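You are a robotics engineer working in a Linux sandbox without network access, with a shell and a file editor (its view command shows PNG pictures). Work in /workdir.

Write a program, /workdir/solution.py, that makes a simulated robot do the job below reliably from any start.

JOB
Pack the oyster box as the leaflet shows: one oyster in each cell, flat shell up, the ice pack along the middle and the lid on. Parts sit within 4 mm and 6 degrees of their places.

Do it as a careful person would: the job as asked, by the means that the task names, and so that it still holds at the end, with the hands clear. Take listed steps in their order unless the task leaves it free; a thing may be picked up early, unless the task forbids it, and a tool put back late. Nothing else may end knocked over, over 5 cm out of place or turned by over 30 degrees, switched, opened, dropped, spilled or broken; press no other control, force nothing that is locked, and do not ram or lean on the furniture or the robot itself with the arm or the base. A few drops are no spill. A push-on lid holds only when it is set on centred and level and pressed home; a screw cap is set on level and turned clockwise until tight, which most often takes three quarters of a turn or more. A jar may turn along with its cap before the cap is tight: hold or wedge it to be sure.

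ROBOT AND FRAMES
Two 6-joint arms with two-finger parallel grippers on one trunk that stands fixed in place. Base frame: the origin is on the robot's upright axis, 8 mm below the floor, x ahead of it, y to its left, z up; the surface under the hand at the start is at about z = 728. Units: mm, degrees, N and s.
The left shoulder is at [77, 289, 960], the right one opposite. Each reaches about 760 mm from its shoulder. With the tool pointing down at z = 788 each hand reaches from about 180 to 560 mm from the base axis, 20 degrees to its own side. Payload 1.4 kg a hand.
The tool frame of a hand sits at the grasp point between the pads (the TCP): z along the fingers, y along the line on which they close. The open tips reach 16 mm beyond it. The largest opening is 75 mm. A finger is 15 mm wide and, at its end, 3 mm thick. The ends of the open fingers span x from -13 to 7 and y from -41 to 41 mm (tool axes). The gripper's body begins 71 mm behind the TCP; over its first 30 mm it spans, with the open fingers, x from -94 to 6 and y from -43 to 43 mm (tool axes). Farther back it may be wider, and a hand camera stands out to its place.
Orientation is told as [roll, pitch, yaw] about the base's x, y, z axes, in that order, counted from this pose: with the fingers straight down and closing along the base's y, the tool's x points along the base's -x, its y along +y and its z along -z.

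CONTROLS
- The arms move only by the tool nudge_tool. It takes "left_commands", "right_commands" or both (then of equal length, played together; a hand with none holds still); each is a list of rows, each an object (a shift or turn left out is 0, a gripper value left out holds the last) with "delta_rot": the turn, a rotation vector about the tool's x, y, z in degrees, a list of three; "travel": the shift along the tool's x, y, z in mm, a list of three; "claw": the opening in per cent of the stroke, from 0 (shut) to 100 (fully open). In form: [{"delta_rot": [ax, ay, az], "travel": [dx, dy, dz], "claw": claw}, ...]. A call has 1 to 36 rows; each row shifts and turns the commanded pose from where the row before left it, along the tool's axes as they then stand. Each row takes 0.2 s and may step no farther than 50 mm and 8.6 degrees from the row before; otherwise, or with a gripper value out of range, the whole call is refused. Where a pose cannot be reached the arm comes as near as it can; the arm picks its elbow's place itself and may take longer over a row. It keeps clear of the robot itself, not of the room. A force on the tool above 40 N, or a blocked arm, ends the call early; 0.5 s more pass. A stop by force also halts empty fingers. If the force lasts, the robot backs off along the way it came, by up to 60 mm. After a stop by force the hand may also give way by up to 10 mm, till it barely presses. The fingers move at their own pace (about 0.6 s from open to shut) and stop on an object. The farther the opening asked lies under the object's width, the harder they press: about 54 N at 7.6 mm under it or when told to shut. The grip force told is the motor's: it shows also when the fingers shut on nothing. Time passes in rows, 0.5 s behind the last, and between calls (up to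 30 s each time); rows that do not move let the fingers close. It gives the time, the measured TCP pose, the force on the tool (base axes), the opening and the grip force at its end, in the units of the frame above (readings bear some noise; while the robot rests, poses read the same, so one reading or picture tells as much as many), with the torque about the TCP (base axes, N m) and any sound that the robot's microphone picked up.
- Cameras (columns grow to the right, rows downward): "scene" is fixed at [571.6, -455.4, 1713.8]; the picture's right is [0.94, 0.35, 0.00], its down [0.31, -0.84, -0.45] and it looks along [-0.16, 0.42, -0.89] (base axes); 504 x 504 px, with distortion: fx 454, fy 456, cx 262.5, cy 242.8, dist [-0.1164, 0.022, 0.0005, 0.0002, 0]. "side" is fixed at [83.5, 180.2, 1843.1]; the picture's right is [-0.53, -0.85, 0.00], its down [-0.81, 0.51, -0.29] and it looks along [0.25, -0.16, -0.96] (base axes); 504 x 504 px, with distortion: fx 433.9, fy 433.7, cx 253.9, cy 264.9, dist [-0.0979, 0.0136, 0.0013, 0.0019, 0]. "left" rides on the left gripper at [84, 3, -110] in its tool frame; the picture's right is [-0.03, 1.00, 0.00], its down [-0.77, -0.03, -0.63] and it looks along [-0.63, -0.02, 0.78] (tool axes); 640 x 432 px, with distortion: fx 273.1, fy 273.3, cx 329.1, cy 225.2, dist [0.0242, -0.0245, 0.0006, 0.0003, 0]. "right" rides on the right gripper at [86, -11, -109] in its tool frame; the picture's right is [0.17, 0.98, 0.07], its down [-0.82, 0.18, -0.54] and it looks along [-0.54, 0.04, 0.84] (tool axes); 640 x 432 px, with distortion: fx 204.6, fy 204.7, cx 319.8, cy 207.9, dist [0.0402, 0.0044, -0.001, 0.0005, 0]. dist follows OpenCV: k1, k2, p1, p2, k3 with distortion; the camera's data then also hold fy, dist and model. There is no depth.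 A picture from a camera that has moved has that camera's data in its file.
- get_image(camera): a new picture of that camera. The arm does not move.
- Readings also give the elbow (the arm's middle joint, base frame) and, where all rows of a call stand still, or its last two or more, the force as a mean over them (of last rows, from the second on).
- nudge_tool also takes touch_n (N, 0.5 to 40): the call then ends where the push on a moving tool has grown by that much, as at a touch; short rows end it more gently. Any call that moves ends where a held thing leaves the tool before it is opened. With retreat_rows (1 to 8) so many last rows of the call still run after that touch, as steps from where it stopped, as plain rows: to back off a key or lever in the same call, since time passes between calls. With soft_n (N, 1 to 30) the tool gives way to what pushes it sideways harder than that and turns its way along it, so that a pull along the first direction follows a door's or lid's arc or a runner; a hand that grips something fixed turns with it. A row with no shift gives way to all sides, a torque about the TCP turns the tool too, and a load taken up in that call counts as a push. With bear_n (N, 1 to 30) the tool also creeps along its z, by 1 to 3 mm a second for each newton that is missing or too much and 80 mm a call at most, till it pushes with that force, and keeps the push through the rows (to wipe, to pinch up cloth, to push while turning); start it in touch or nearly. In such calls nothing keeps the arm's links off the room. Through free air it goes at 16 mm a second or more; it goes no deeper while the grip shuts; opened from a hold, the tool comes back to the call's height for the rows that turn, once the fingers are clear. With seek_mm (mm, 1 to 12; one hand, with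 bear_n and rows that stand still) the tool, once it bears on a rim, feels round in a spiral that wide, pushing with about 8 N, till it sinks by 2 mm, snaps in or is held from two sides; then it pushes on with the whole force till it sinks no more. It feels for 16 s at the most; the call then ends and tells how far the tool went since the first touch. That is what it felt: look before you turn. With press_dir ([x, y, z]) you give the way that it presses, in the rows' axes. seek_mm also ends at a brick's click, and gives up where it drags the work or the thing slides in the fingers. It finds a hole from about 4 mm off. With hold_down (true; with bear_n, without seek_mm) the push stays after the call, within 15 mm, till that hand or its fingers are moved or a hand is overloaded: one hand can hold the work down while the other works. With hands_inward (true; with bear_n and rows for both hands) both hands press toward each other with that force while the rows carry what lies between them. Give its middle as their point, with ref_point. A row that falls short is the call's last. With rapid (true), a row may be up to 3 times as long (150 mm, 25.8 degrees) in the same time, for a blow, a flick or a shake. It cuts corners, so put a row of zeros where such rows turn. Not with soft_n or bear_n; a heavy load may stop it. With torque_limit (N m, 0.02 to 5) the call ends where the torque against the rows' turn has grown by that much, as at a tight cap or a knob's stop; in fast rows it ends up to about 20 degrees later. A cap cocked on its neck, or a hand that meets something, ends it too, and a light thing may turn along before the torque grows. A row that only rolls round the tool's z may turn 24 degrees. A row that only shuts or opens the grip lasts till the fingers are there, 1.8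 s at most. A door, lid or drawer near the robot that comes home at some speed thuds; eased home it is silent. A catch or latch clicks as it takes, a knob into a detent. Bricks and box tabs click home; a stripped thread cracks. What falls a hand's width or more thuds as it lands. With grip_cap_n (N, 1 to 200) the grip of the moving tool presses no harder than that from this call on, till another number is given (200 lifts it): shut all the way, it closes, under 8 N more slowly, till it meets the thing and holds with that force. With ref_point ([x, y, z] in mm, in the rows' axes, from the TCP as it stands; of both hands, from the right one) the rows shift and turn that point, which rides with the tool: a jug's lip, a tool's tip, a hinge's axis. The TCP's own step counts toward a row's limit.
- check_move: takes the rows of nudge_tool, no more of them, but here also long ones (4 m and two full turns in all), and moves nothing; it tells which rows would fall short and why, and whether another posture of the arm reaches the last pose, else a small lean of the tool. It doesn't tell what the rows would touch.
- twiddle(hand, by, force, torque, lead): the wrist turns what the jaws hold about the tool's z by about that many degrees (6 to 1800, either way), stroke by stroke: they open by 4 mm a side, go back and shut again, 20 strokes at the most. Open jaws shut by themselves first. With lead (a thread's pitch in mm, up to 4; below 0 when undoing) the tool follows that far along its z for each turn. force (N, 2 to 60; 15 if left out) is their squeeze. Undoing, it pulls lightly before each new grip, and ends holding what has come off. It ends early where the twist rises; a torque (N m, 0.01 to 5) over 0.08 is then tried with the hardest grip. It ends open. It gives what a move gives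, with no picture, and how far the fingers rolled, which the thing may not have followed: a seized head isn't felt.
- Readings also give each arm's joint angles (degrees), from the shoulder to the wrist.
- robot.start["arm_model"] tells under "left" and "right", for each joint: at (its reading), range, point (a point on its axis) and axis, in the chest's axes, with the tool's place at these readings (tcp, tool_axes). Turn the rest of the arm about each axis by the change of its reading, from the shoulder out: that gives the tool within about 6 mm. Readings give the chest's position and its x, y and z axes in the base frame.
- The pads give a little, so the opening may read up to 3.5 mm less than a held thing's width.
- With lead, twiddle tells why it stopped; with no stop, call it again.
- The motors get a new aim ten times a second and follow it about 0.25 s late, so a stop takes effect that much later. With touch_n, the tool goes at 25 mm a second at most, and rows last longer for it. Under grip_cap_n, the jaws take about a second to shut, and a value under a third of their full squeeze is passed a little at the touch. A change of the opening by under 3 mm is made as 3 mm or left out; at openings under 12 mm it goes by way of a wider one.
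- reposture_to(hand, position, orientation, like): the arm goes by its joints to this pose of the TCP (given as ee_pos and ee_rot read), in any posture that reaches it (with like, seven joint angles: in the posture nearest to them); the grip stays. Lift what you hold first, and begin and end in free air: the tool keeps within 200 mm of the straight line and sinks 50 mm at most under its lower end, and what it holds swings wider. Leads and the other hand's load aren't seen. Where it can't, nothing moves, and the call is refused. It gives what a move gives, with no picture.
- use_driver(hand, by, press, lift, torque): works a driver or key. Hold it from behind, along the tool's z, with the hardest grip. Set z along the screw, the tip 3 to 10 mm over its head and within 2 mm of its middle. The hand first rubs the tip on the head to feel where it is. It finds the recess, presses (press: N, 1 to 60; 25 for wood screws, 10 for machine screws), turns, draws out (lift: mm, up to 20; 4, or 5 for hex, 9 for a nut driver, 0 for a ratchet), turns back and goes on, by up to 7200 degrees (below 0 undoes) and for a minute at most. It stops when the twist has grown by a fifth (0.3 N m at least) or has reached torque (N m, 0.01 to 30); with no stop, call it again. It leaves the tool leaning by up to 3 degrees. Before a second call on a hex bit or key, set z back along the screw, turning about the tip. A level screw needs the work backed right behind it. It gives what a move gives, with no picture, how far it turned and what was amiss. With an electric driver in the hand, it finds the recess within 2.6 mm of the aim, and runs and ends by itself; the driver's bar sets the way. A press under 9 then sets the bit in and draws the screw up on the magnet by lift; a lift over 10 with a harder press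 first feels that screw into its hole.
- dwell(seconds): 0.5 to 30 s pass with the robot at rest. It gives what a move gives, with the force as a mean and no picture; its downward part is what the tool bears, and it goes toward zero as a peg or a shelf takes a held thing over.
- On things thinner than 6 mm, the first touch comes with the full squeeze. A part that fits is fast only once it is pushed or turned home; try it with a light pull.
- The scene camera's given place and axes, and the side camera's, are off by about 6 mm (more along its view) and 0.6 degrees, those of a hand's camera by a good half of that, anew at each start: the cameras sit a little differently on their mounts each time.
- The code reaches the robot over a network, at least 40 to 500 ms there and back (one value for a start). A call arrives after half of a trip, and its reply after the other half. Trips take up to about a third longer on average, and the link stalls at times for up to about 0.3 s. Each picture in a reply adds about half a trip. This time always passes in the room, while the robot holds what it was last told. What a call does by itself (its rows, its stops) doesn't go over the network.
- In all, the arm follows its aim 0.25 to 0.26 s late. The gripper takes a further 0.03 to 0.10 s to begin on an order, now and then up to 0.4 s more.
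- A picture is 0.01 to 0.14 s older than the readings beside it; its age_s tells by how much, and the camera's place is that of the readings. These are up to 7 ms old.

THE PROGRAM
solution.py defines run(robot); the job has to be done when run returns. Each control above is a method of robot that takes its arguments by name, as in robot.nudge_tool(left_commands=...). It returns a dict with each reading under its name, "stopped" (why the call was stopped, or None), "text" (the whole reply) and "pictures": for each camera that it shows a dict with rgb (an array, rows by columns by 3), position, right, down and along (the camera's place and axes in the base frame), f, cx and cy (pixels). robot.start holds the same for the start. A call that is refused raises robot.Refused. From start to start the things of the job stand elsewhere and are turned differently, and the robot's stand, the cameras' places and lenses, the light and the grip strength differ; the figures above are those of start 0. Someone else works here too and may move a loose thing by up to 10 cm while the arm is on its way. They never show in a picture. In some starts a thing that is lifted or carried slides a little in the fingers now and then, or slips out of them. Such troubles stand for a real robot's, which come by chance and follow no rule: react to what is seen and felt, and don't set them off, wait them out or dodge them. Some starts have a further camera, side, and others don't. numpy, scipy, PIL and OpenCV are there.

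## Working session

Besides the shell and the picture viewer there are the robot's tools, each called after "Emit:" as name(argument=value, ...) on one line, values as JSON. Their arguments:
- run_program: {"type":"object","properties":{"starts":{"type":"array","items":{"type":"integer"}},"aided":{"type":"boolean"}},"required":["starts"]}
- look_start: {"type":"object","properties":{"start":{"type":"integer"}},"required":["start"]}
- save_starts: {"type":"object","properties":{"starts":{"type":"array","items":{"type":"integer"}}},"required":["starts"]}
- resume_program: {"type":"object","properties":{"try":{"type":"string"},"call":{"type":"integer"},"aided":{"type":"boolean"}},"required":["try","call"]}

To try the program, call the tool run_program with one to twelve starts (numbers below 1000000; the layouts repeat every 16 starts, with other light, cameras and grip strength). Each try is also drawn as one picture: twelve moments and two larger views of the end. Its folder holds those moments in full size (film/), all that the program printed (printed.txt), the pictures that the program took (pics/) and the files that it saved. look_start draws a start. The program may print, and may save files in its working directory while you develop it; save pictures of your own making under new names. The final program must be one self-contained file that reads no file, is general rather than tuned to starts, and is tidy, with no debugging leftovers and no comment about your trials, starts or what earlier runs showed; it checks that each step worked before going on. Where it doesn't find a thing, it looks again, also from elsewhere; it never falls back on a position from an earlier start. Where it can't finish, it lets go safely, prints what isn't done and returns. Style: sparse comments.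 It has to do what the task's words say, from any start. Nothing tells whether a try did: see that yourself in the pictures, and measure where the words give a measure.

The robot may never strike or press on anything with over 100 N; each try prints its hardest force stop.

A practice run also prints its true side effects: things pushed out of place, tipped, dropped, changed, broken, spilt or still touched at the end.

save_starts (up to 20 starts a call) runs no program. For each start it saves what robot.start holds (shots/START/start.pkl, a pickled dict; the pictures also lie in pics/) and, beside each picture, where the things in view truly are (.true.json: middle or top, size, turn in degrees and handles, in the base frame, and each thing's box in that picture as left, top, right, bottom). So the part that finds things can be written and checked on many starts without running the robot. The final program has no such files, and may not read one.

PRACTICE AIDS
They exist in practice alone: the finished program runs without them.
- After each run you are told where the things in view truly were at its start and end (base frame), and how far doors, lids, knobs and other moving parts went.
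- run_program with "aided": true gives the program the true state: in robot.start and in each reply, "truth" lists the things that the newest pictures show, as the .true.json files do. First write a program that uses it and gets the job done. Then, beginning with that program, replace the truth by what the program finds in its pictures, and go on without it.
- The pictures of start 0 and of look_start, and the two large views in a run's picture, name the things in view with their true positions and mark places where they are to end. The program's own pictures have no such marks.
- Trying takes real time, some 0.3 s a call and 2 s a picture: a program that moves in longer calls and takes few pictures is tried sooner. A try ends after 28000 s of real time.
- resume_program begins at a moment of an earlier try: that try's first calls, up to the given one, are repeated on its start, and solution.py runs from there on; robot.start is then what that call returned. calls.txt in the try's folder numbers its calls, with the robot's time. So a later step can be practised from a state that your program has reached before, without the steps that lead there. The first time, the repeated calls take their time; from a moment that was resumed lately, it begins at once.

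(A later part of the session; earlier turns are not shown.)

```bash
cd /workdir && cat src/07_arm.py src/08_plan.py
```

```text
# ---------------------------------------------------------------- moving an arm

FRICTION = np.array([0.5, 0.15, 0.9, 0.75, 0.72, 0.62])
LEAST_TURN = np.array([0.35, 0.22, 0.55, 0, 0, 0])


class Arm:
    """One arm: its readings, the aim that its motors were last given, and its calibration."""

    def __init__(self, robot, side):
        self.robot, self.side = robot, side
        self.errors, self.friction, self.gains = ERROR_MEAN.astype(float), FRICTION, np.eye(3)
        self.home = np.array([35.0 if side == "left" else -35.0, 10, 90, 70, 0, 0])
        self.q = self.reply = self.load = self.held = None
        self.read(robot.start)
        self.aim = self.q
        self.lens = View(robot.start["pictures"][side])
        self.stated_mount = self.mount = inverse(forward(side, self.q)) @ self.lens.pose
        self.camera_shape = camera_shape(self.mount[:3, 3])

    def read(self, reply):
        self.reply = reply
        roll, pitch, yaw = self.reading("ee_rot")
        q = backward(self.side, shift(*self.reading("ee_pos")) @ turn_z(yaw) @ turn_y(pitch) @ turn_x(roll) @ DOWN)
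        sign = 1 if self.side == "left" else -1
        joints = (np.delete(self.reading("joint angles"), 2) - [0, 0, 0, 0, 90, 0]) * [-sign, 1, 1, 1, sign, sign]
        self.q = q if np.all(np.abs(q - joints) < 1) else joints

    def reading(self, name):
        return self.reply[f"{self.side}_{name}"]

    @property
    def gap(self):
        return self.reading("finger_gap")

    @property
    def lag(self):
        return self.aim - self.q

    @property
    def angles(self):
        """What the motors would read here if they pulled against nothing but gravity."""
        return self.q - self.errors[1] * MOTOR_GAIN * self.lag

    @property
    def pose(self):
        return self.pose_at(self.angles)

    def pose_at(self, q):
        return true_links(self.side, self.errors, q)[-1]

    def solve(self, poses):
        """The angles at which the hand truly has these poses."""
        stated = inverse(shoulder_error(self.side, self.errors)) @ poses @ inverse(from_twist(self.errors[3]))
        q = backward(self.side, stated) - self.errors[0]
        return q + self.errors[1] * gravity_torque(q)

    def above(self, pose, height):
        """The pose raised, and leaning outward as far as the arm needs to reach it."""
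        place = shift(*raised(pose, height)[:3, 3])
        axis = unit(np.cross((place - SHOULDER[self.side])[:3, 3], UP))
        for lean in range(12):
            leaned = place @ from_twist([0, 0, 0, *lean * axis]) @ inverse(place) @ raised(pose, height)
            if joint_room(self.solve(leaned)) > 2:
                return leaned
        return raised(pose, height)

    def solids(self, q=None, gap=None):
        """Upper arm, forearm, wrist, hand, camera and what the hand holds."""
        links = true_links(self.side, self.errors, self.angles if q is None else q)
        hand = hand_shape(int(np.clip(round(self.gap if gap is None else gap), 0, STROKE)))
        shapes = UPPER_ARM_SHAPE, FOREARM_SHAPE, WRIST_SHAPE, hand, self.camera_shape
        load = [self.load.at(links[-1] @ self.held)] if self.load else []
        return [Solid(shape, pose) for shape, pose in zip(shapes, links + links[-1:])] + load

    def resync(self):
        """Makes the aim known again by setting it to where the arm stands."""
        self.aim = self.q
        self.read(self.robot.reposture_to(hand=self.side, position=list(self.reading("ee_pos")),
                                          orientation=list(self.reading("ee_rot"))))

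    def fine_steps(self, a, b):
        distance, angle = difference(forward(self.side, a), forward(self.side, b))
        return [b] if distance < 48 and angle < 8.4 else self.fine_steps(a, (a + b) / 2) + self.fine_steps((a + b) / 2, b)

    def send(self, path, gap=None, **options):
        path = [q for a, b in zip([self.aim, *path], path) for q in self.fine_steps(a, b)]
        for first in range(0, len(path), 36):
            piece = path[first:first + 36]
            poses = [forward(self.side, q) for q in [self.aim] + piece]
            twists = [to_twist(inverse(a) @ b).tolist() for a, b in zip(poses, poses[1:])]
            rows = [{"travel": twist[:3], "delta_rot": twist[3:]} for twist in twists]
            if gap is not None:
                rows[0]["claw"] = float(np.clip(100 * gap / STROKE, 0, 100))
            self.read(self.robot.nudge_tool(**{f"{self.side}_commands": rows}, **options))
            self.aim = piece[-1]
            if self.reply["stopped"] or "short" in self.reply["text"]:
                reason = self.reply["stopped"] or "it fell short"
                self.resync()
                raise Trouble(f"the {self.side} arm was stopped: {reason}")

    def lead(self, q, way):
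        """How far the aim has to run ahead of joints that turn this way (-1 to 1) against their friction."""
        load = np.abs(gravity_torque(q)) * (0, 1, 0, 0, 0, 0)
        return way * (self.friction + 0.14 * load) - 0.03 * load

    def follow(self, path, gap=None, touching=False):
        """Takes the joints through these angles."""
        path = np.array([self.angles, *path])
        if np.min(joint_room(path[1:])) < min(0, joint_room(path[0])):
            raise Trouble(f"the {self.side} arm does not reach there")
        way, rows = np.zeros(6), []
        for before, q in zip(path, path[1:]):
            way = np.where(np.abs(q - before) > 0.08 / len(path), np.sign(q - before), way)
            rows += [before + self.lead(q, way)] * (not rows) + [q + self.lead(q, way)]
        rows += rows[-1:] * 2 + [path[-1] + self.lead(path[-1], 0)]
        if self.load:
            rows = [q + self.stretch(q, GRIPS[self.load.grip].weight * UP) for q in rows]
        self.send(np.clip(rows, JOINT_LOW - 2, JOINT_HIGH + 2), gap)
        if not touching:
            self.learn((path[-1] - self.angles) * np.abs(way), way)

    def learn(self, miss, way):
        """Shares out a miss in free air between the joints' friction and a drift of the aim."""
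        sway = np.linalg.inv(self.levers(self.aim)) * np.repeat((1.0, 0.17), 3)
        drift, noise = sway @ sway.T, np.diag(np.where(way, 0.09, 1))
        weighed = np.linalg.solve(drift + noise, miss)
        weighed /= max(1, np.sqrt(miss @ weighed) / 3)
        self.aim = self.aim - drift @ weighed
        self.friction = np.clip(self.friction + 0.1 * way * (noise @ weighed), FRICTION - 0.5, FRICTION + 0.5)

    def travel(self, waypoints, step=40.0, gap=None):
        """Moves through these joint angles, easing in and out."""
        path, here = [], self.angles
        for goal in waypoints:
            count = 2
            while True:
                share = np.arange(count + 1) / count
                leg = [here + (goal - here) * s for s in share - 0.12 * np.sin(2 * np.pi * share)]
                poses = [forward(self.side, q) for q in leg]
                if np.all(np.max([difference(a, b) for a, b in zip(poses, poses[1:])], 0) < (step, 8.2)):
                    break
                count += 1 + count // 8
            path, here = path + leg[1:], goal
        self.follow(path, gap)

    def levers(self, q):
        """How the hand shifts and turns, in the base's axes, per degree of each joint."""
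        pose = self.pose_at(q)
        twists = np.array([to_twist(inverse(pose) @ self.pose_at(q + step)) * 100 for step in 0.01 * np.eye(6)])
        return block_diag(pose[:3, :3], pose[:3, :3]) @ twists.T

    def steer(self, pose, step=8.0, gap=None, touching=False):
        """Moves the hand in a straight line. The wrist stands in for turns too small for the heavy joints."""
        start, path = self.angles, self.solve(np.array(between(self.pose, pose, step, 3)))
        if np.isnan(path).any():
            raise Trouble(f"the {self.side} arm does not reach there")
        stay = np.abs(path - start).max(0) < LEAST_TURN
        levers = np.diag([1, 1, 0.4, 0.7, 0.7, 3]) @ self.levers(path[-1])
        instead = np.linalg.lstsq(levers[:, 3:], levers @ ((path[-1] - start) * stay), rcond=None)[0]
        path[:, 3:] += np.linspace(0, instead, len(path) + 1)[1:]
        self.follow(np.where(stay, start, path), gap, touching)

    def settle(self, pose, tolerance=1.0, rounds=3, touching=False):
        """Repeats a move until the hand is there; sideways misses count most."""
        for _ in range(rounds):
            miss = (self.pose - pose)[:3, 3] * (1, 1, 0.7)
            yaw = yaw_of(self.pose @ inverse(pose))
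            if np.linalg.norm([*miss, 1.5 * yaw]) < tolerance and difference(self.pose, pose)[1] < 1.5:
                break
            self.steer(pose, 6, touching=touching)

    def expect_down_at(self, pose, tolerance):
        if (self.pose - pose)[2, 3] > tolerance:
            self.send([self.angles])
            raise Trouble(f"the {self.side} hand came down on something")

    def stretch(self, q, force):
        return force @ self.levers(q)[:3] / (1000 * DEG) * (1 / MOTOR_GAIN + self.errors[1])

    def straining(self, q, force):
        """The aim at which the hand, if it is held at these angles, pushes with this force."""
        stretch = self.stretch(q, force)
        return np.clip(q + stretch + self.lead(q, np.clip(stretch, -1, 1)), JOINT_LOW - 2, JOINT_HIGH + 2)

    def press(self, force):
        q = self.angles
        self.send([self.straining(q, share * force) for share in (0.15, 0.3, 0.5, 0.7, 0.9, 1, 1, 1)])
        q = self.angles
        self.send([self.straining(q, share * force) for share in (0.6, 0.3, 0, 0)])

    def set_gap(self, gap):
        self.send([self.aim], gap)

    def open_to(self, gap):
        """Opens the fingers, but eases them again if they wedge themselves between two walls."""
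        self.set_gap(gap)
        if self.gap < min(gap, STROKE) - 1.4:
            self.set_gap(min(gap - 3, self.gap - 1))

    def picture(self):
        view = View(self.robot.get_image(camera=self.side)["pictures"][self.side])
        q = backward(self.side, view.pose @ inverse(self.stated_mount))
        if np.all(np.abs(q - self.q) < 3):
            self.q = q
        view.arm, view.q, view.lag, view.pose = self, self.q, self.lag, self.pose @ self.mount
        view.rgb = cv2.transform(view.rgb, self.gains)
        return view


# ---------------------------------------------------------------- planning

# Where the pads may take a thing and how high, its width there, the way that they close, how far the hand may lean,
# and the weight in N that it then bears.
Grip = namedtuple("Grip", "places height width yaw pitch roll weight")
GRIPS = {
    "long divider": Grip([(x, 0) for x in (0, -14, 14, -66, 66)], 28, 4, 0, 30, 8, 0),
    "short divider": Grip([(x, 0) for x in (-22, 22, -55, 55)], 28, 4, 0, 30, 8, 0),
    "oyster": Grip([(-8, 0)], 21, 51.5, 0, 40, 12, 0.55),
    "ice pack": Grip([(x, 0) for x in (0, -22, 22, -73, 73)], 11.5, 54, 0, 45, 12, 1.3),
    "lid": Grip([(x, 0) for x in (0, -15, 15)], 22.5, 15.4, 0, 30, 12, 0.8),
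    "block": Grip([(x, y) for x in (-75, 75) for y in (-47, 47)], 18, 16, 90, 40, 0, 0),
    "box": Grip([(x, y) for x in (0, -41, 41, -83, 83) for y in (-105, 105)], 59, 6, 0, 30, 0, 0),
}
PAD = (-2, 0, 7.5)
Leg = namedtuple("Leg", "part arm taking holding goal strain")
TRUNK = Solid(TRUNK_SHAPE, np.eye(4))


@lru_cache(None)
def grasps(kind, scale):
    """The hand's poses in the thing's frame as it takes it and as it then holds it, and what each costs."""
    grip, taking, holding, costs = GRIPS[kind], [], [], []
    for (x, y), yaw, pitch, roll in itertools.product(grip.places, (0, 180), range(-grip.pitch, grip.pitch + 1, 5),
                                                      range(-grip.roll, grip.roll + 1, 4)):
        higher = 0.05 * abs(pitch) + {"ice pack": 0.22, "oyster": -0.15}.get(kind, 0) * abs(roll)
        place = shift(x * scale, y * scale, grip.height * scale + higher)
        hand = turn_z(grip.yaw + yaw) @ turn_y(pitch) @ DOWN @ inverse(shift(*PAD))
        taking.append(place @ turn_x(roll) @ hand)
        holding.append(taking[-1] if kind == "oyster" else place @ hand)
        costs.append((pitch / 20) ** 2 + (roll / 6) ** 2 + (x / 40) ** 2)
    return np.array(taking), np.array(holding), np.array(costs)


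def room(arm, q, scene, gap=None, enough=15.0):
    """The least distance between the arm, with its load, and anything else."""
    solids = arm.solids(q, gap)
    least = Solid(solids[3].shape, forward(arm.side, q)).clearance(TRUNK, enough + 14) - 14
    for k, (solid, margin) in enumerate(zip(solids, (10, 10, 10, 0, 3, 0))):
        for other in scene + [TRUNK] * (k > 1):
            least = min(least, solid.clearance(other, enough + margin) - margin)
    return least


def misfit(pose, goals):
    """How far a pose is from the nearest goal, as a share of what the job allows."""
    return min(np.max(np.divide(difference(pose, goal), (4, 6))) for goal in goals)


def information(view, part, scene):
    """What a view would tell of a part's pose, in units of 2 mm and one degree."""
    edges = Edges(view, part, scene)
    jacobian = edges.jacobian(part.pose) * (2, 2, 2, 1, 1, 1)
    return 0.05 * jacobian.T * edges.length @ jacobian


class Planner:
    def __init__(self, arms, table):
        self.arms, self.table, self.random = arms, table, np.random.default_rng(0)

    def other(self, arm):
        return self.arms[arm is self.arms[0]]

    def things(self, *ignored):
        return self.table.without(*ignored) + [Solid(TOP_SHAPE, shift(z=self.table.height))]

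    def obstacles(self, arm):
        return self.things(*[each.load for each in self.arms]) + self.other(arm).solids()

    def in_box(self, poses):
        return covers(self.table.the("box").corners, poses[..., :3, 3])

    def rise(self, poses):
        """How far a thing has to be lifted from there to be free."""
        over_rim = self.table.height + RIM * self.table.scale + 14 - poses[..., 2, 3]
        return np.maximum(30, self.in_box(poses) * over_rim)

    def headroom(self, part, hand):
        """How far above its hold on a part the open hand is clear of everything."""
        tops = [other.corners[:, 2].max() for other in self.table.parts
                if other.kind != "leaflet" and covers(other.corners, hand[:3, 3], -65)]
        return max(self.rise(part.pose) + 12, max(tops, default=0) + 25 - hand[2, 3])

    def lift(self, arm):
        """The hand's pose at which the part that it has just gripped is well clear."""
        hand = arm.load.pose @ inverse(arm.held)
        poses = [arm.above(hand, self.rise(arm.load.pose) + more) for more in (0, 10, 20, 30)]
        return next((pose for pose in poses if room(arm, arm.solve(pose), self.obstacles(arm)) > 14), poses[-1])

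    def lean(self, arm, goal):
        """The slight tilt of the held part at which the fingers have most room, and that room."""
        middle, choices = shift(z=arm.load.shape.middle[2]), []
        for roll, pitch in itertools.product(range(-4, 5, 2), range(-6, 7, 3)):
            lean = middle @ turn_x(roll) @ turn_y(pitch) @ inverse(middle)
            hand = Solid(hand_shape(round(arm.gap + 6)), goal @ lean @ inverse(arm.held))
            space = min(hand.clearance(other, 3) for other in self.things(arm.load))
            reach = min(joint_room(arm.solve(hand.pose)), 4)
            choices.append((space + reach - 0.25 * np.hypot(roll, pitch), lean, space))
        return max(choices, key=lambda choice: choice[0])[1:]

    def route(self, arm, goal, gap=None):
        """Waypoints on a free way to these joint angles."""
        scene, start = self.obstacles(arm), arm.angles
        margin = min(room(arm, start, scene), room(arm, goal, scene, gap)) - 3

        @lru_cache(None)
        def free(a, b):
            path = np.linspace(a, b, int(np.max(np.abs(np.subtract(b, a)) / (2.5, 2.5, 3, 5, 5, 10))) + 2)
            return all(room(arm, q, scene, gap) > margin for q in path[1:])

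        def lifted(q, angle):
            return [np.clip(q + (0, -angle, 0, angle, 0, 0), JOINT_LOW, JOINT_HIGH)] * (angle > 0)

        drawn_in = np.r_[(start[0] + goal[0]) / 2, 0, 100, 75, (start[4:] + goal[4:]) / 2]
        outward = [arm.solve(shift(x) @ arm.pose) for x in (30, 70, 120)]
        for clear in [[]] + [[q] for q in outward if joint_room(q) > 0]:
            for middle in ([], [drawn_in], [arm.home]):
                for first, last in sorted(itertools.product((0, 6, 14, 26), repeat=2), key=sum):
                    waypoints = clear + lifted([start, *clear][-1], first) + middle + lifted(goal, last) + [goal]
                    if all(free(tuple(a), tuple(b)) for a, b in zip([start] + waypoints, waypoints)):
                        return waypoints
        raise Trouble(f"there is no free way for the {arm.side} arm")

    def viewpoint(self, arms, parts, known=(), keep_clear=()):
        """The arm and the joint angles whose picture would add most to the known views of these parts."""
        choices = []
        for arm in arms:
            scene = self.obstacles(arm) + list(keep_clear)
            screens = self.table.parts + self.other(arm).solids()[:5] + [TRUNK]
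            before = [np.eye(6) + sum(information(view, part, screens) for view in known) for part in parts]
            candidates = (q for q in self.postures_facing(arm, parts[0].middle) if room(arm, q, scene, enough=30) > 28)
            for q in itertools.islice(candidates, 50):
                view = copy(arm.lens)
                view.pose = arm.pose_at(q) @ arm.mount
                gain = sum(np.linalg.slogdet(old + information(view, part, screens))[1] - np.linalg.slogdet(old)[1]
                           for old, part in zip(before, parts))
                choices.append((gain / len(parts) - np.abs(q - arm.q).max() / 200, arm, q))
        if not choices:
            raise Trouble(f"no hand can look at the {parts[0].kind}")
        return max(choices, key=lambda choice: choice[0])[1:]

    def postures_facing(self, arm, point, count=3000):
        """Joint angles at which the camera faces the point, the nearest first."""
        poses = np.tile(np.eye(4), (count, 1, 1))
        angles = self.random.uniform(-1, 1, (count, 3)) * (180, 35, 35)
        poses[:, :3, :3] = Rotation.from_euler("zyx", angles, degrees=True).as_matrix() @ DOWN[:3, :3]
        rays = unit(self.random.uniform((-0.45, -0.4, 1), (0.45, -0.05, 1), (count, 3)))
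        sights = apply(arm.mount, rays * np.linspace(190, 550, count)[:, None])
        poses[:, :3, 3] = point - np.einsum("nij,nj->ni", poses[:, :3, :3], sights)
        q = arm.solve(poses)
        return q[(joint_room(q) > 2) & (poses[:, 2, 3] > self.table.height + 100)]

    def opening(self, arm, part, pose):
        """The finger gap that leaves as much room to the part as to its neighbours."""
        width, q, scene = GRIPS[part.grip].width * self.table.scale, arm.solve(pose), self.things(part)[:-1]
        if joint_room(q) < 0:
            raise Trouble(f"the {arm.side} arm does not reach there")
        gaps = np.minimum(width + np.arange(4, 25, 2), STROKE)
        return max(gaps, key=lambda gap: min((gap - width) / 2, round(room(arm, q, scene, gap)) + 2))

    def relay_spots(self, part):
        """Poses on the ice or on the table at which a thing may be put down to be taken anew."""
        grid = Area((200, -300), (640, 300), 20).grid.reshape(-1, 2)
        spots = np.array([shift(x, y, self.table.height) for x, y in grid[covers(self.table.surely_top, grid, 30)]])
        spots = (spots[:, None] @ [turn_z(yaw) for yaw in range(0, 360, 20)]).reshape(-1, 4, 4)
        for other in self.table.without(part):
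            near = np.flatnonzero(covers(other.corners, spots[:, :3, 3], -part.shape.radius - 10))
            points = outlines(part.shape.corners, spots[near])
            on_ice = covers(other.corners, points, 10).all(1) & (other.kind == "pan")
            spots[near[on_ice], 2, 3] += ICE_LEVEL
            spots = np.delete(spots, near[covers(other.corners, points, -10).any(1) & ~on_ice], 0)
        return spots[self.random.permutation(len(spots))[:1200]]

    def reach_costs(self, poses, hands):
        """For each pose of a thing, each arm and each grasp: how near the joints come to their limits."""
        low = poses[:, None] @ hands
        high = raised(low, 35)
        spare = np.stack([np.minimum(joint_room(arm.solve(low)), joint_room(arm.solve(high))) for arm in self.arms], 1)
        return np.where(spare > 3, 12 / np.maximum(spare, 3), np.inf)

    def assignment(self, parts, slots):
        """The least cost of giving each part a slot, and the pairs, the easiest first. A slot is a list of poses."""
        taking, holding, costs = grasps(parts[0].grip, self.table.scale)
        starts = self.reach_costs(np.array([part.pose for part in parts]), taking) + costs
        goals = self.table.the("box").pose @ slots
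        ends = np.array([self.reach_costs(poses, holding).min(0) for poses in goals])
        totals = np.minimum((starts[:, None] + ends).min((2, 3)), 8 + np.minimum((ends + costs).min((1, 2)), 50))
        totals += 0.1 * np.minimum(starts.min((1, 2)), 50)[:, None]
        totals -= 100 * np.array([[misfit(part.pose, poses) < 5 for poses in goals] for part in parts])
        pairs = sorted(zip(*linear_sum_assignment(totals)), key=lambda pair: totals[pair])
        return sum(totals[pair] for pair in pairs), [(parts[i], slots[j]) for i, j in pairs]

    def carry(self, part, goals):
        """The next carry that brings the part toward one of the goals, if there is one."""
        taking, holding, costs = grasps(part.grip, self.table.scale)
        if part.kind == "ice pack":
            costs = np.where(np.abs(holding[:, 0, 3]) < 36, costs, np.inf)
        start, end = Stations(self, part, [part.pose], taking, costs), Stations(self, part, goals, holding)
        total, leg = self.choose([start, end])
        if total > 10 and part.kind in ("oyster", "ice pack") and len(spots := self.relay_spots(part)):
            on_table = spots[:, 2, 3, None, None] < self.table.height + 1
            relay = Stations(self, part, spots, holding, 6 + 3 * on_table * (part.kind == "oyster")), Stations(self, part, spots, taking, costs)
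            total, leg = min((total, leg), self.choose([start, *relay, end]), key=lambda choice: choice[0])
        return leg

    def choose(self, plan):
        """The least cost of going by these stations, and the first leg of that way."""
        while all(stations.costs.size for stations in plan):
            total, picks = cheapest(plan)
            if total == np.inf:
                break
            if all([stations.checked(index) for stations, index in picks]):
                (start, first), (end, (place, arm, grasp)) = picks[:2]
                return total, Leg(start.part, self.arms[arm], start.hands[grasp], end.hands[grasp], end.poses[place],
                                  start.costs[first])
        return np.inf, None

    def ease(self, part, poses):
        """The cost of the best grasp of the part at each pose, whatever is in the way."""
        taking, _, costs = grasps(part.grip, self.table.scale)
        easy = costs < 3.5
        return Stations(self, part, poses, taking[easy], costs[easy]).costs.min((1, 2))

    def slides(self, part, reach, *ignored):
        """Straight ways on which the part can slide over the table: four poses on each, and what each costs."""
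        steps = np.arange(-reach, reach + 1, 12)
        moves = np.array(list(itertools.product(steps, steps, range(-24, 25, 8))))
        moves = moves[covers(self.table.surely_top, part.pose[:3, 3] + moves, 8)]
        moves = moves[np.linalg.norm(moves[:, :2], axis=1) < 1.2 * reach]
        ways = np.array([[shift(share * x, share * y) @ part.pose @ turn_z(share * yaw)
                          for share in (0.25, 0.5, 0.75, 1)] for x, y, yaw in moves])
        free = np.ones(len(ways), bool)
        for other in self.table.without(part, *self.table.riders(part), *ignored):
            if part.clearance(other, 2 * reach) < 1.5 * reach:
                for k, margin in ((3, 9), (2, 6), (1, 3), (0, 0)):
                    free[free] = ~covers(other.corners, outlines(self.bulk(part), ways[free, k]), -margin).any(1)
        return ways[free], np.linalg.norm(moves[free] / (40, 40, 15), axis=1)

    def bulk(self, part):
        return apply(inverse(part.pose), np.vstack([each.corners for each in (part, *self.table.riders(part))]))

    def slide(self, part, goals, extra, *ignored):
        taking, holding, costs = grasps(part.grip, self.table.scale)
        return self.choose([Stations(self, part, [part.pose], taking, costs, ignored),
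                            Stations(self, part, goals, holding, extra[:, None, None], ignored)])[1]

    def box_slide(self):
        """A short slide of the box that makes its far cells much easier to reach, if there is one."""
        box, oyster = self.table.the("box"), self.table.the("oyster")
        ways, costs = self.slides(box, 36)
        poses = np.vstack([[box.pose], ways[:, -1]])
        cells = [shift(*np.multiply((x, y, FLOOR), box.scale)) @ turn_z(90) for x, y in CELLS]
        strain = np.minimum(np.max([self.ease(oyster, poses @ cell) for cell in cells], 0), 8)
        extra = 3 * (strain[1:] - strain[0]) + costs
        return self.slide(box, poses[1:], np.where((extra < -1.5) & (costs < 1.5), extra, np.inf))

    def slides_into_reach(self, part):
        """The slides that bring a part nearer: of its block if it stands in one, and of the lid if that is in the way."""
        lid, block = self.table.the("lid"), self.table.the("block")
        if self.ease(part, [part.pose]) < 3.5:
            return []
        if part.kind in ("lid", "ice pack") and part.pose[2, 3] < self.table.height + 5:
            ways, costs = self.slides(part, 156)
            leg = self.slide(part, ways[:, -1], costs + 3 * self.ease(part, ways[:, -1]))
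            return [leg] if leg else []
        if part not in self.table.riders(block):
            return []
        ways, costs = self.slides(block, 180, lid)
        for rider in self.table.riders(block)[::-1]:
            costs = costs + 1.5 * self.ease(rider, ways[:, -1] @ inverse(block.pose) @ rider.pose)
            ways, costs = ways[costs < np.inf], costs[costs < np.inf]
        lid_ways, lid_costs = self.slides(lid, 132)
        lid_goals = np.vstack([[lid.pose], lid_ways[:, -1]])
        lid_costs = np.r_[0, 2 + lid_costs + self.ease(lid, lid_goals[1:]) / 2]
        best = np.inf, []
        for k in np.argsort(costs)[:800]:
            swept = np.vstack([apply(pose, self.bulk(block)) for pose in ways[k, 1:]])
            extra = np.where(covers(swept, outlines(lid.shape.corners, lid_goals), -9).any(1), np.inf, lid_costs)
            if costs[k] + extra.min() < best[0]:
                legs = [self.slide(lid, lid_goals[[extra.argmin()]], np.zeros(1))] if extra.argmin() else []
                legs.append(self.slide(block, ways[[k], -1], np.zeros(1), lid))
                best = (costs[k] + extra.min(), legs) if all(legs) else best
        return best[1]


class Stations:
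    """Poses of a part, with the cost of each arm's grasps there. Collisions are checked only when it matters."""

    def __init__(self, planner, part, poses, hands, extra=0.0, ignored=()):
        self.arms, self.scene = planner.arms, planner.things(part, *ignored)
        self.part, self.poses, self.hands, self.done = part, np.reshape(poses, (-1, 4, 4)), hands, set()
        batches = np.array_split(self.poses, len(poses) // 100 + 1)
        self.costs = extra + np.vstack([planner.reach_costs(batch, hands) for batch in batches])

    def checked(self, index):
        """Whether this cost was final already; if not, it is now."""
        if index in self.done:
            return True
        self.done.add(index)
        arm, gap = self.arms[index[1]], GRIPS[self.part.grip].width * self.part.scale + 6
        space = room(arm, arm.solve(self.poses[index[0]] @ self.hands[index[2]]), self.scene, gap, 6)
        self.costs[index] += 10 / (space + 4) if space > -3.2 else np.inf
        return False


def cheapest(plan):
    """The least cost of a plan of one or two carries, and the entry that it uses at each of its stations."""
    def least(costs):
        return np.unravel_index(costs.argmin(), costs.shape)

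    first = plan[0].costs + plan[1].costs
    if len(plan) == 2:
        index = least(first)
        return first[index], list(zip(plan, [(0, *index[1:]), index]))
    second = plan[2].costs + plan[3].costs.min(0)
    totals = first.min((1, 2)) + second.min((1, 2))
    spot = totals.argmin()
    down, up = least(first[spot]), least(second[spot])
    goal = plan[3].costs[:, up[0], up[1]].argmin()
    return totals[spot], list(zip(plan, [(0, *down), (spot, *down), (spot, *up), (goal, *up)]))
```

```bash
cd /workdir && cat src/04_fit.py src/06_search.py
```

```text
# ---------------------------------------------------------------- fitting shapes to edges

def ramp(value, zero, one):
    return np.clip((value - zero) / (one - zero), 0, 1)


def likeness(kind, colour):
    """How well colours suit a kind of thing, from 0 to 1."""
    red, green, blue = np.moveaxis(colour.astype(np.float32) + 8, -1, 0)
    warmth = np.log(red / blue)
    if kind == "fingers":
        return 0.6 + 0.4 * ramp(np.maximum(red, blue), 130, 80)
    if kind == "table":
        return ramp(warmth, -0.15, -0.35) * ramp(green, 1.6 * TABLE_GREEN, 1.35 * TABLE_GREEN)
    if kind == "ice pack":
        return ramp(warmth, 0.08, -0.2) * (0.25 + 0.75 * ramp(green, 0.9 * TABLE_GREEN, 1.45 * TABLE_GREEN))
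    if kind == "ice":
        return ramp(np.abs(warmth - 0.03), 0.4, 0.25) * ramp(blue, 85, 115)
    if kind == "oyster":
        return ramp(warmth, -0.1, 0.15) * ramp(np.log(red / green), 0.32, 0.2) * ramp(blue, 165, 110)
    if kind in ("block", "leaflet"):
        return ramp(warmth, -0.4, -0.1)
    return ramp(warmth, -0.1, 0.4)


class Edges:
    """The edge points of a part that a view can see."""

    def __init__(self, view, part, scene):
        shape = part.shape
        toward = unit(apply(inverse(part.pose), view.eye) - shape.points)
        first, second = (np.sum(toward * normal, 1) for normal in shape.faces)
        outline = first * second < 0
        lit = apply(part.pose, shape.points)[:, 2] > part.shadow_top
        chosen = np.flatnonzero((outline | (shape.sharp & (first > 0.05) & (second > 0.05))) & lit)
        lifted = apply(part.pose, shape.points[chosen] + 0.6 * toward[chosen])
        chosen = chosen[view.sees(lifted, [part] + [other for other in scene if other is not part])]
        self.view, self.part, self.local, self.outline = view, part, shape.points[chosen], outline[chosen]
        self.points = apply(part.pose, self.local)
        self.pixels = view.project(self.points)
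        along = view.project(apply(part.pose, self.local + shape.tangents[chosen])) - self.pixels
        self.length = np.clip(np.linalg.norm(along, axis=1), 0, 1.5)
        self.along = unit(along)
        outward = view.project(apply(part.pose, self.local + sum(n[chosen] for n in shape.faces))) - self.pixels
        normals = self.along[:, ::-1] * [1, -1]
        self.normals = normals * np.where(np.sum(normals * outward, 1) < 0, -1, 1)[:, None]
        self.slopes = view.slopes(self.points, self.normals)
        self.offsets = self.weights = np.zeros((0, 5))

    def search(self, reach):
        """Finds the strongest colour steps across each edge point, up to this many mm away."""
        if not len(self.points):
            return self
        half = int(np.clip(reach * np.linalg.norm(self.slopes, axis=1).max(), 2, 40)) + 3
        steps = np.arange(-half, half + 0.1, 0.5)
        grid = self.pixels[:, None] + steps[:, None] * self.normals[:, None]
        image = self.view.rgb.astype(np.float32)
        colour = sum(sample(image, grid + k * self.along[:, None]) for k in (-1.5, -0.5, 0.5, 1.5)) / 4
        change = np.linalg.norm(gaussian_filter1d(colour, 1.2, axis=1, order=1), axis=2)
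        change *= 200 / (colour.max(2) + 60)
        before, after = np.roll(change, 1, 1), np.roll(change, -1, 1)
        peak = (change > before) & (change >= after) & self.view.contains(grid) & (np.abs(steps) <= half - 2)
        suits = likeness(self.part.kind, colour)
        inner, outer = np.roll(suits, 3, 1), np.roll(suits, -3, 1)
        fitting = np.where(self.outline[:, None], inner * np.clip(0.5 + inner - outer, 0, 1), 0.5 * inner * outer)
        strength = peak * fitting * change ** 2 / (change ** 2 + 16)
        best = np.argsort(-strength, 1)[:, :5]
        refined = steps + 0.25 * (after - before) / np.maximum(2 * change - before - after, 1e-6) * peak
        self.offsets, self.weights = np.take_along_axis(refined, best, 1), np.take_along_axis(strength, best, 1)
        return self

    def jacobian(self, frame):
        """Pixels along the normals per unit of a twist in this frame."""
        slopes = self.slopes @ frame[:3, :3]
        return np.c_[slopes, np.cross(apply(inverse(frame), self.points), slopes) * DEG]

    def nearest(self, width):
        return nearest_steps(self.offsets, self.weights, np.zeros(len(self.offsets)), width)


def nearest_steps(offsets, weights, moved, width):
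    votes = weights * np.exp(-0.5 * np.minimum(((offsets - moved[..., None]) / width) ** 2, 60))
    return offsets[np.arange(len(offsets)), votes.argmax(-1)], votes.max(-1)


def best_twist(edges, frame, spread, guess, tries):
    """The twist in a frame that puts the most edge points on colour steps, given a prior around guess."""
    jacobian = np.vstack([e.jacobian(frame) for e in edges]) * spread
    offsets, weights = np.vstack([e.offsets for e in edges]), np.vstack([e.weights * e.length[:, None] for e in edges])
    stride = len(offsets) * tries // 24000 + 1
    jacobian, offsets, weights = jacobian[::stride], offsets[::stride], weights[::stride] * stride
    centre = guess / spread
    x = np.zeros((tries, 6))
    x[1:] = centre + np.random.default_rng(0).normal(size=(tries - 1, 6))
    widest = max(1.5, 0.4 * np.sqrt(np.mean(np.sum(jacobian ** 2, 1)))) if tries > 1 else 1.2
    for width in np.geomspace(widest, 0.7, 8):
        target, votes = nearest_steps(offsets, weights, x @ jacobian.T, width)
        weighted = jacobian.T * (votes / width ** 2)[:, None]
        x = np.linalg.solve(weighted @ jacobian + np.eye(6), weighted @ target[..., None] + centre[:, None])[..., 0]
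    votes = nearest_steps(offsets, weights, x @ jacobian.T, 0.9)[1]
    return x[np.argmax(votes.sum(1) - 0.7 * np.sum((x - centre) ** 2, 1))] * spread


Fit = namedtuple("Fit", "share length")


def support(parts, views, scene):
    """The share of the parts' visible outline that lies on colour steps, and that outline's length in points."""
    edges = [Edges(view, part, scene).search(3) for view in views for part in parts]
    votes = np.concatenate([e.nearest(2.2 if e.part.kind == "oyster" else 1.3)[1][e.outline] for e in edges])
    length = np.concatenate([e.length[e.outline] for e in edges])
    return Fit(float(np.minimum(4 * votes, 1) @ length / (length.sum() + 2)), float(length.sum()))


def align(part, views, scene, spread, tries=40, riders=()):
    """Moves the part and its riders onto their edges; spread is the doubt about its pose, in its own axes."""
    spread, prior = np.array(spread, float), part.pose
    reach = 2.5 * (spread[:3].max() + spread[3:].max() * DEG * part.shape.radius * 0.7)
    scene = [other for other in scene if other is not part] + [part, *riders]
    for count, distance in ((tries, reach), (1, 3)):
        edges = [Edges(view, each, scene).search(distance) for view in views for each in (part, *riders)]
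        if sum(len(e.points) for e in edges) < 8:
            return Fit(0.0, 0.0)
        twist = best_twist(edges, part.pose, spread, to_twist(inverse(part.pose) @ prior), count)
        part.move(part.pose @ from_twist(twist), riders)
    return support([part, *riders], views, scene)


def register(view, parts, scene, spread, tries=30):
    """Corrects the view's camera pose so that parts of known pose lie on their edges."""
    spread, prior = np.array(spread, float), view.pose
    reach = 2.5 * (spread[2] + spread[3] * DEG * np.linalg.norm(parts[0].middle - view.eye))
    for count, distance in ((tries, reach), (1, 3)):
        edges = [Edges(view, part, scene).search(distance) for part in parts]
        if sum(len(e.points) for e in edges) >= 20:
            twist = best_twist(edges, view.pose, spread, to_twist(inverse(prior) @ view.pose), count)
            view.pose = view.pose @ inverse(from_twist(twist))


class Pattern:
    """The growth rings on the oysters' flat shells. They tell a pose even where the outline is too dark to see."""

    def __init__(self, oysters, views, scene):
        shape = oysters[0].shape
        grid = np.dstack(np.meshgrid(*[np.arange(a, b, 1.2) for a, b in zip(shape.low[:2], shape.high)], indexing="ij"))
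        roof = shape.planes[shape.planes[:, 2] > 0.1]
        self.points = np.dstack([grid, np.min(-(grid @ roof[:, :2].T + roof[:, 3]) / roof[:, 2], -1)])
        self.top = covers(shape.corners, grid, 2.5)
        sights = [(part.pose, view, [other for other in scene if other is not part])
                  for part in oysters for view in sorted(views, key=lambda view: view.grain(part.middle))[:4]]
        self.learn(sights)
        self.learn([(self.match(pose, view, rest, level(1.5, 1, 1.5))[0], view, rest) for pose, view, rest in sights])

    def learn(self, sights):
        self.marks = sum(self.relief(view, pose[None], self.seen(view, pose, rest))[0] for pose, view, rest in sights)

    def seen(self, view, pose, scene):
        seen = view.sees(apply(pose, self.points.reshape(-1, 3)), scene).reshape(self.top.shape)
        return self.top & (cv2.erode(seen.astype(np.uint8), np.ones((3, 3))) > 0)

    def relief(self, view, poses, mask):
        """The fine changes of brightness over the top, for each of these poses."""
        def blurred(values, width):
            return gaussian_filter(values * mask, (0, width, width)) / (gaussian_filter(1.0 * mask, width) + 1e-6)

        points = self.points @ poses[:, None, :3, :3].swapaxes(2, 3) + poses[:, None, None, :3, 3]
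        brightness = np.log(sample(view.rgb.mean(2).astype(np.float32), view.project(points)) + 10)
        fine = blurred(brightness, 0.7) - blurred(brightness, 2.5)
        return mask * fine / np.sqrt(blurred(fine ** 2, 4) + 1e-4)

    def match(self, pose, view, scene, spread):
        """The pose nearby at which the rings agree best with the view, and how well, up to 1."""
        random = np.random.default_rng(0)
        centre, scatter, best = np.zeros(6), np.eye(6), 0.0
        for count in (500, 200, 100, 100, 100, 100, 100):
            mask = self.seen(view, pose @ from_twist(centre * spread), scene)
            if mask.sum() < 300:
                return pose, 0.0
            tries = random.multivariate_normal(centre, scatter, count)
            marks = self.relief(view, pose @ [from_twist(twist) for twist in tries * spread], mask)[:, mask]
            agreement = unit(marks) @ unit(self.marks[mask])
            elite = np.argsort(0.004 * np.sum(tries ** 2, 1) - agreement)[:12]
            centre, best = tries[elite].mean(0), agreement[elite[0]]
            scatter = np.cov(tries[elite].T) + 0.08 * scatter
        return pose @ from_twist(centre * spread), best


def recognise(part, views, scene, spread, tries=40, riders=()):
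    """Like align, but by the part's pattern if that is known and shows; such a fit counts for more."""
    if part.pattern:
        view = min(views, key=lambda view: view.grain(part.middle))
        pose, agreement = part.pattern.match(part.pose, view, scene, spread)
        if agreement > 0.45:
            part.pose = pose
            return Fit(1 + agreement, 100.0)
    return align(part, views, scene, spread, tries, riders)


def edge_equations(views, parts, scene, width):
    """Normal equations for a twist of each view and for a twist and a growth in per cent of each part."""
    size = 6 * len(views) + 7 * len(parts)
    matrix, vector = np.zeros((size, size)), np.zeros(size)
    for (i, view), (j, part) in itertools.product(enumerate(views), enumerate(parts)):
        edges = Edges(view, part, scene).search(3 * width)
        offsets, votes = edges.nearest(width)
        growth = np.sum(edges.slopes * (edges.points - part.pose[:3, 3]), 1) / 100
        jacobian = np.c_[-edges.jacobian(view.pose), edges.jacobian(part.pose), growth]
        weighted = jacobian.T * votes * edges.length / width ** 2
        index = np.r_[6 * i + np.arange(6), 6 * len(views) + 7 * j + np.arange(7)]
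        matrix[np.ix_(index, index)] += weighted @ jacobian
        vector[index] += weighted @ offsets
    return matrix, vector


# ---------------------------------------------------------------- finding things

WORK_AREA = (0, -520), (950, 800)


def covers(corners, points, margin=0.0):
    """Whether the points lie, seen from above, this far within the hull of the corners."""
    sides = ConvexHull(corners[:, :2]).equations
    return np.max(points[..., :2] @ sides[:, :2].T + sides[:, 2], -1) < -margin


def outlines(corners, poses):
    """Points round the hull of the corners as seen from above, for each of these poses."""
    ring = corners[ConvexHull(corners[:, :2]).vertices]
    points = np.vstack([np.linspace(a, b, int(np.linalg.norm(b - a) / 18) + 1, endpoint=False)
                        for a, b in zip(ring, np.roll(ring, 1, 0))])
    return points @ np.swapaxes(poses[..., :3, :3], -1, -2) + poses[..., None, :3, 3]


class Area:
    """A grid over a piece of the table."""

    def __init__(self, low, high, step=3.0):
        self.low, self.step = np.array(low[:2], float), step
        self.grid = np.dstack(np.meshgrid(*[np.arange(a, b, step) for a, b in zip(low[:2], high)], indexing="ij"))

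    def colours(self, views, kind, height, screens=(), beyond=0.0):
        """How well each point at this height looks like the kind from all sides; NaN where it is not seen."""
        points = np.c_[self.grid.reshape(-1, 2), np.full(self.grid.size // 2, height)]
        total, count = np.zeros((2, len(points)))
        for view in views:
            pixels = view.project(points)
            seen = view.contains(pixels)
            seen[seen] = ~hidden(view.eye, points[seen] + beyond * (points[seen] - view.eye), screens)
            total[seen] += (0.1 + 0.9 * likeness(kind, sample(view.rgb, pixels[seen]))) ** -0.5
            count += seen
        return np.where(count > 0, (count / np.maximum(total, 1)) ** 2, np.nan).reshape(self.grid.shape[:2])

    def likely_poses(self, part, views, scene, count):
        """Poses, as high and as tilted as the part's own, at which its footprint suits the colours best."""
        start = shift(*-part.middle[:2]) @ part.pose
        corners = apply(start, part.shape.corners)
        radii = np.linalg.norm(corners[:, :2], axis=1)
        height = corners[np.argmax(radii + 0.01 * corners[:, 2]), 2] - 2
        colours = self.colours(views, part.kind, height, scene, 0.5 if "divider" in part.kind else 0)
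        colours = np.nan_to_num(colours - 0.5).astype(np.float32)
        half = int((radii.max() + 16) / self.step)
        cells = (np.indices((2 * half + 1,) * 2).transpose(1, 2, 0) - half) * self.step
        best, best_yaw = np.full(colours.shape, -1.0), np.zeros(colours.shape)
        for yaw in np.arange(0, 360 if part.kind == "oyster" else 180, 1.5 * self.step / radii.max() / DEG):
            sides = ConvexHull(apply(turn_z(yaw), corners)[:, :2]).equations
            distance = np.max(cells @ sides[:, :2].T + sides[:, 2], -1)
            inside, around = (distance < 0) & (distance > -20), (distance > 3) & (distance < 13)
            score = cv2.filter2D(colours, -1, inside / inside.sum() - 0.7 * around / around.sum(), borderType=0)
            best, best_yaw = np.maximum(score, best), np.where(score > best, yaw, best_yaw)
        poses = []
        for _ in range(count):
            cell = np.unravel_index(best.argmax(), best.shape)
            poses.append(shift(*self.grid[cell]) @ turn_z(best_yaw[cell]) @ start)
            away = (self.grid - self.grid[cell]) @ turn_z(best_yaw[cell])[:2, :2]
            best[np.all(np.abs(away) < np.maximum(0.3 * np.ptp(corners[:, :2], axis=0), 12), -1)] = -1
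        return poses


def best_fit(part, poses, views, scene, spread, tries=24, riders=()):
    """Tries the part at each pose; gives the twin that fits best, and its fit."""
    best = part, Fit(0.0, 0.0)
    for pose in poses:
        twin, *twins = map(copy, (part, *riders))
        twin.move(pose, twins)
        fit = recognise(twin, views, scene, spread, tries, twins)
        if merit(fit) > merit(best[1]) and all(twin.clearance(other) > -4 for other in scene):
            best = twin, fit
    return best


def merit(fit):
    return fit.share * fit.length / (fit.length + 20)


def convincing(part, fit):
    return fit.share > (0.62 if part.kind == "box" else 0.72) and fit.length > 25


def level(along, across, yaw, height=0.01, tilt=0.01):
    """The doubt about the pose of a thing that stands about level."""
    return along, across, height, tilt, tilt, yaw


class Table:
    """What is known of the things."""

    def __init__(self):
        self.height, self.scale, self.parts = 720.0, 1.0, []
        self.surely_top = None

    def resize(self, height, scale):
        for part in self.parts:
            part.pose = raised(part.pose, height - self.height)
            part.resize(scale)
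        self.height, self.scale = height, scale

    def new(self, kind, height=0.0):
        part = Part(kind, self.scale, shift(z=self.height + height))
        if kind == "ice pack":
            part.shadow_top = self.height + 8
        return part

    def every(self, kind):
        return [part for part in self.parts if kind in part.kind]

    def the(self, kind):
        return self.every(kind)[0]

    def without(self, *parts):
        return [part for part in self.parts if part not in parts]

    def riders(self, holder):
        """The things that stand in the box or in the block."""
        top = {"box": RIM - 4, "block": BLOCK_PLATE + 6}.get(holder.kind, -np.inf) * self.scale
        return [part for part in self.without(holder)
                if part.pose[2, 3] - holder.pose[2, 3] < top and covers(holder.corners, part.middle)]

    def set_down(self, pose):
        """The pose at the height of what lies beneath it."""
        floors = {"box": FLOOR * self.scale, "block": BLOCK_PLATE * self.scale, "pan": ICE_LEVEL,
                  "lid": LID_TOP * self.scale}
        beneath = [floors.get(part.kind, 0) for part in self.parts if covers(part.corners, pose[:3, 3])]
        return raised(pose, self.height + max(beneath, default=0) - pose[2, 3])

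    def search(self, part, riders, views):
        """Looks for a part around where it was last; gives the twin that fits best, and its fit."""
        rest = copy(self)
        rest.parts = self.without(part, *riders)
        area = Area(part.middle - 200, part.middle + 200)
        poses = area.likely_poses(self.new(part.kind, FLOOR), views, rest.parts, 5)
        if part.kind == "oyster":
            poses = [pose @ turn_z(yaw) for pose in poses for yaw in (-15, 15, 165, 195)]
        else:
            poses = [pose @ turn_z(180 * (pose[:3, 0] @ part.pose[:3, 0] < 0)) for pose in poses]
        doubt = level(5, 5, 400 / part.shape.radius)
        return best_fit(part, [part.pose, *map(rest.set_down, poses)], views, rest.parts, doubt, 40, riders)

    def add(self, part, fit):
        if merit(fit) < 0.55:
            raise Trouble(f"the {part.kind} was not found")
        self.parts.append(part)

    def find_lid(self, views):
        """The lid also tells the table's height and the size of the things."""
        found = []
        for self.scale in np.arange(0.91, 1.08, 0.02):
            lid = self.new("lid")
            poses = Area(*WORK_AREA, 5).likely_poses(lid, views, [], 2)
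            found.append((best_fit(lid, poses, views, [], level(6, 6, 2, 8, 0.5)), self.scale))
        (lid, fit), self.scale = max(found, key=lambda entry: merit(entry[0][1]))
        lid.pose = shift(*lid.pose[:3, 3]) @ turn_z(yaw_of(lid.pose))
        self.height = lid.pose[2, 3]
        self.add(lid, fit)

    def find(self, kind, views):
        part = self.new(kind)
        poses = Area(*WORK_AREA).likely_poses(part, views, self.parts, 3)
        self.add(*best_fit(part, poses, views, self.parts, level(5, 5, 2), 40))

    def find_leaflet(self, views):
        part = self.new("leaflet")
        poses = Area((450, -300), (1000, 700), 10).likely_poses(part, views, self.parts, 3)
        facing = [pose @ turn_z(180 * (pose[0, 1] < 0)) for pose in poses]
        self.add(*best_fit(part, facing, views, self.parts, level(15, 15, 4), 40))

    def find_dividers(self, views):
        group, rows = self.new("dividers", BLOCK_PLATE * self.scale), []
        for pose, yaw in itertools.product(Area(*WORK_AREA, 5).likely_poses(group, views, self.parts, 2), (0, 180)):
            row = [Part(kind, self.scale, pose @ turn_z(yaw) @ shift(y=slot * BLOCK_PITCH * self.scale))
                   for kind, slot in (("long divider", -1), ("short divider", 0), ("short divider", 1))]
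            total = 0
            for k, part in enumerate(row):
                beside_block = [part.pose @ shift(0, -12, -BLOCK_PLATE * self.scale)] * (k == 0)
                row[k], fit = best_fit(part, [part.pose] + beside_block, views, self.parts + row[:k] + row[k + 1:],
                                       level(10, 6, 3), 60)
                total += merit(fit)
            rows.append((total, row))
        row = max(rows, key=lambda entry: entry[0])[1]
        return row + [Part("block", self.scale, raised(row[1].pose, -BLOCK_PLATE * self.scale))]

    def find_oysters(self, views):
        part = self.new("oyster", ICE_LEVEL)
        found = [best_fit(part, [pose @ turn_z(yaw) for yaw in (-15, 15, 165, 195)], views, self.parts, level(4, 4, 10))
                 for pose in Area(*WORK_AREA, 4).likely_poses(part, views, self.parts, 12)]
        for part, fit in sorted(found, key=lambda entry: -merit(entry[1])):
            if len(self.every("oyster")) < len(CELLS) and all(part.clearance(other) > -4 for other in self.parts):
                self.add(part, fit)
        if len(self.every("oyster")) < len(CELLS):
            raise Trouble("not all oysters were found")

    def study_oysters(self, views):
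        oysters = self.every("oyster")
        for part in oysters:
            both_ways = part.pose, part.pose @ turn_z(180)
            part.pose = best_fit(part, both_ways, views, self.without(part), level(3, 2, 4))[0].pose
        pattern = Pattern(oysters, views, self.parts)
        for part in oysters:
            part.pattern = pattern

    def find_pan(self, views, points):
        """The pan is the patch of ice around these points."""
        area = Area(points.min(0) - 150, points.max(0)[:2] + 150)
        ice = area.colours(views, "ice", self.height + ICE_LEVEL, self.without(*self.every("pan"))) > 0.45
        for part in self.parts:
            if part.kind in ("oyster", "ice pack") and abs(part.pose[2, 3] - self.height - ICE_LEVEL) < 4:
                ice |= covers(part.corners, area.grid)
        labels = cv2.connectedComponents(cv2.morphologyEx(ice.astype(np.uint8), cv2.MORPH_OPEN, np.ones((5, 5))))[1]
        counts = np.bincount(labels[covers(points, area.grid)], minlength=2)[1:]
        (x, y), (length, width), yaw = cv2.minAreaRect(area.grid[labels == 1 + counts.argmax()].astype(np.float32))
        if not 170 < min(length, width) <= max(length, width) < 340:
            raise Trouble("the ice pan was not found")
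        pan = Part("pan", 1.0, shift(x, y, self.height) @ turn_z(yaw))
        pan.shape = Shape(pan_pieces(length / 2 + 7, width / 2 + 7), 8)
        self.parts = self.without(*self.every("pan")) + [pan]
```

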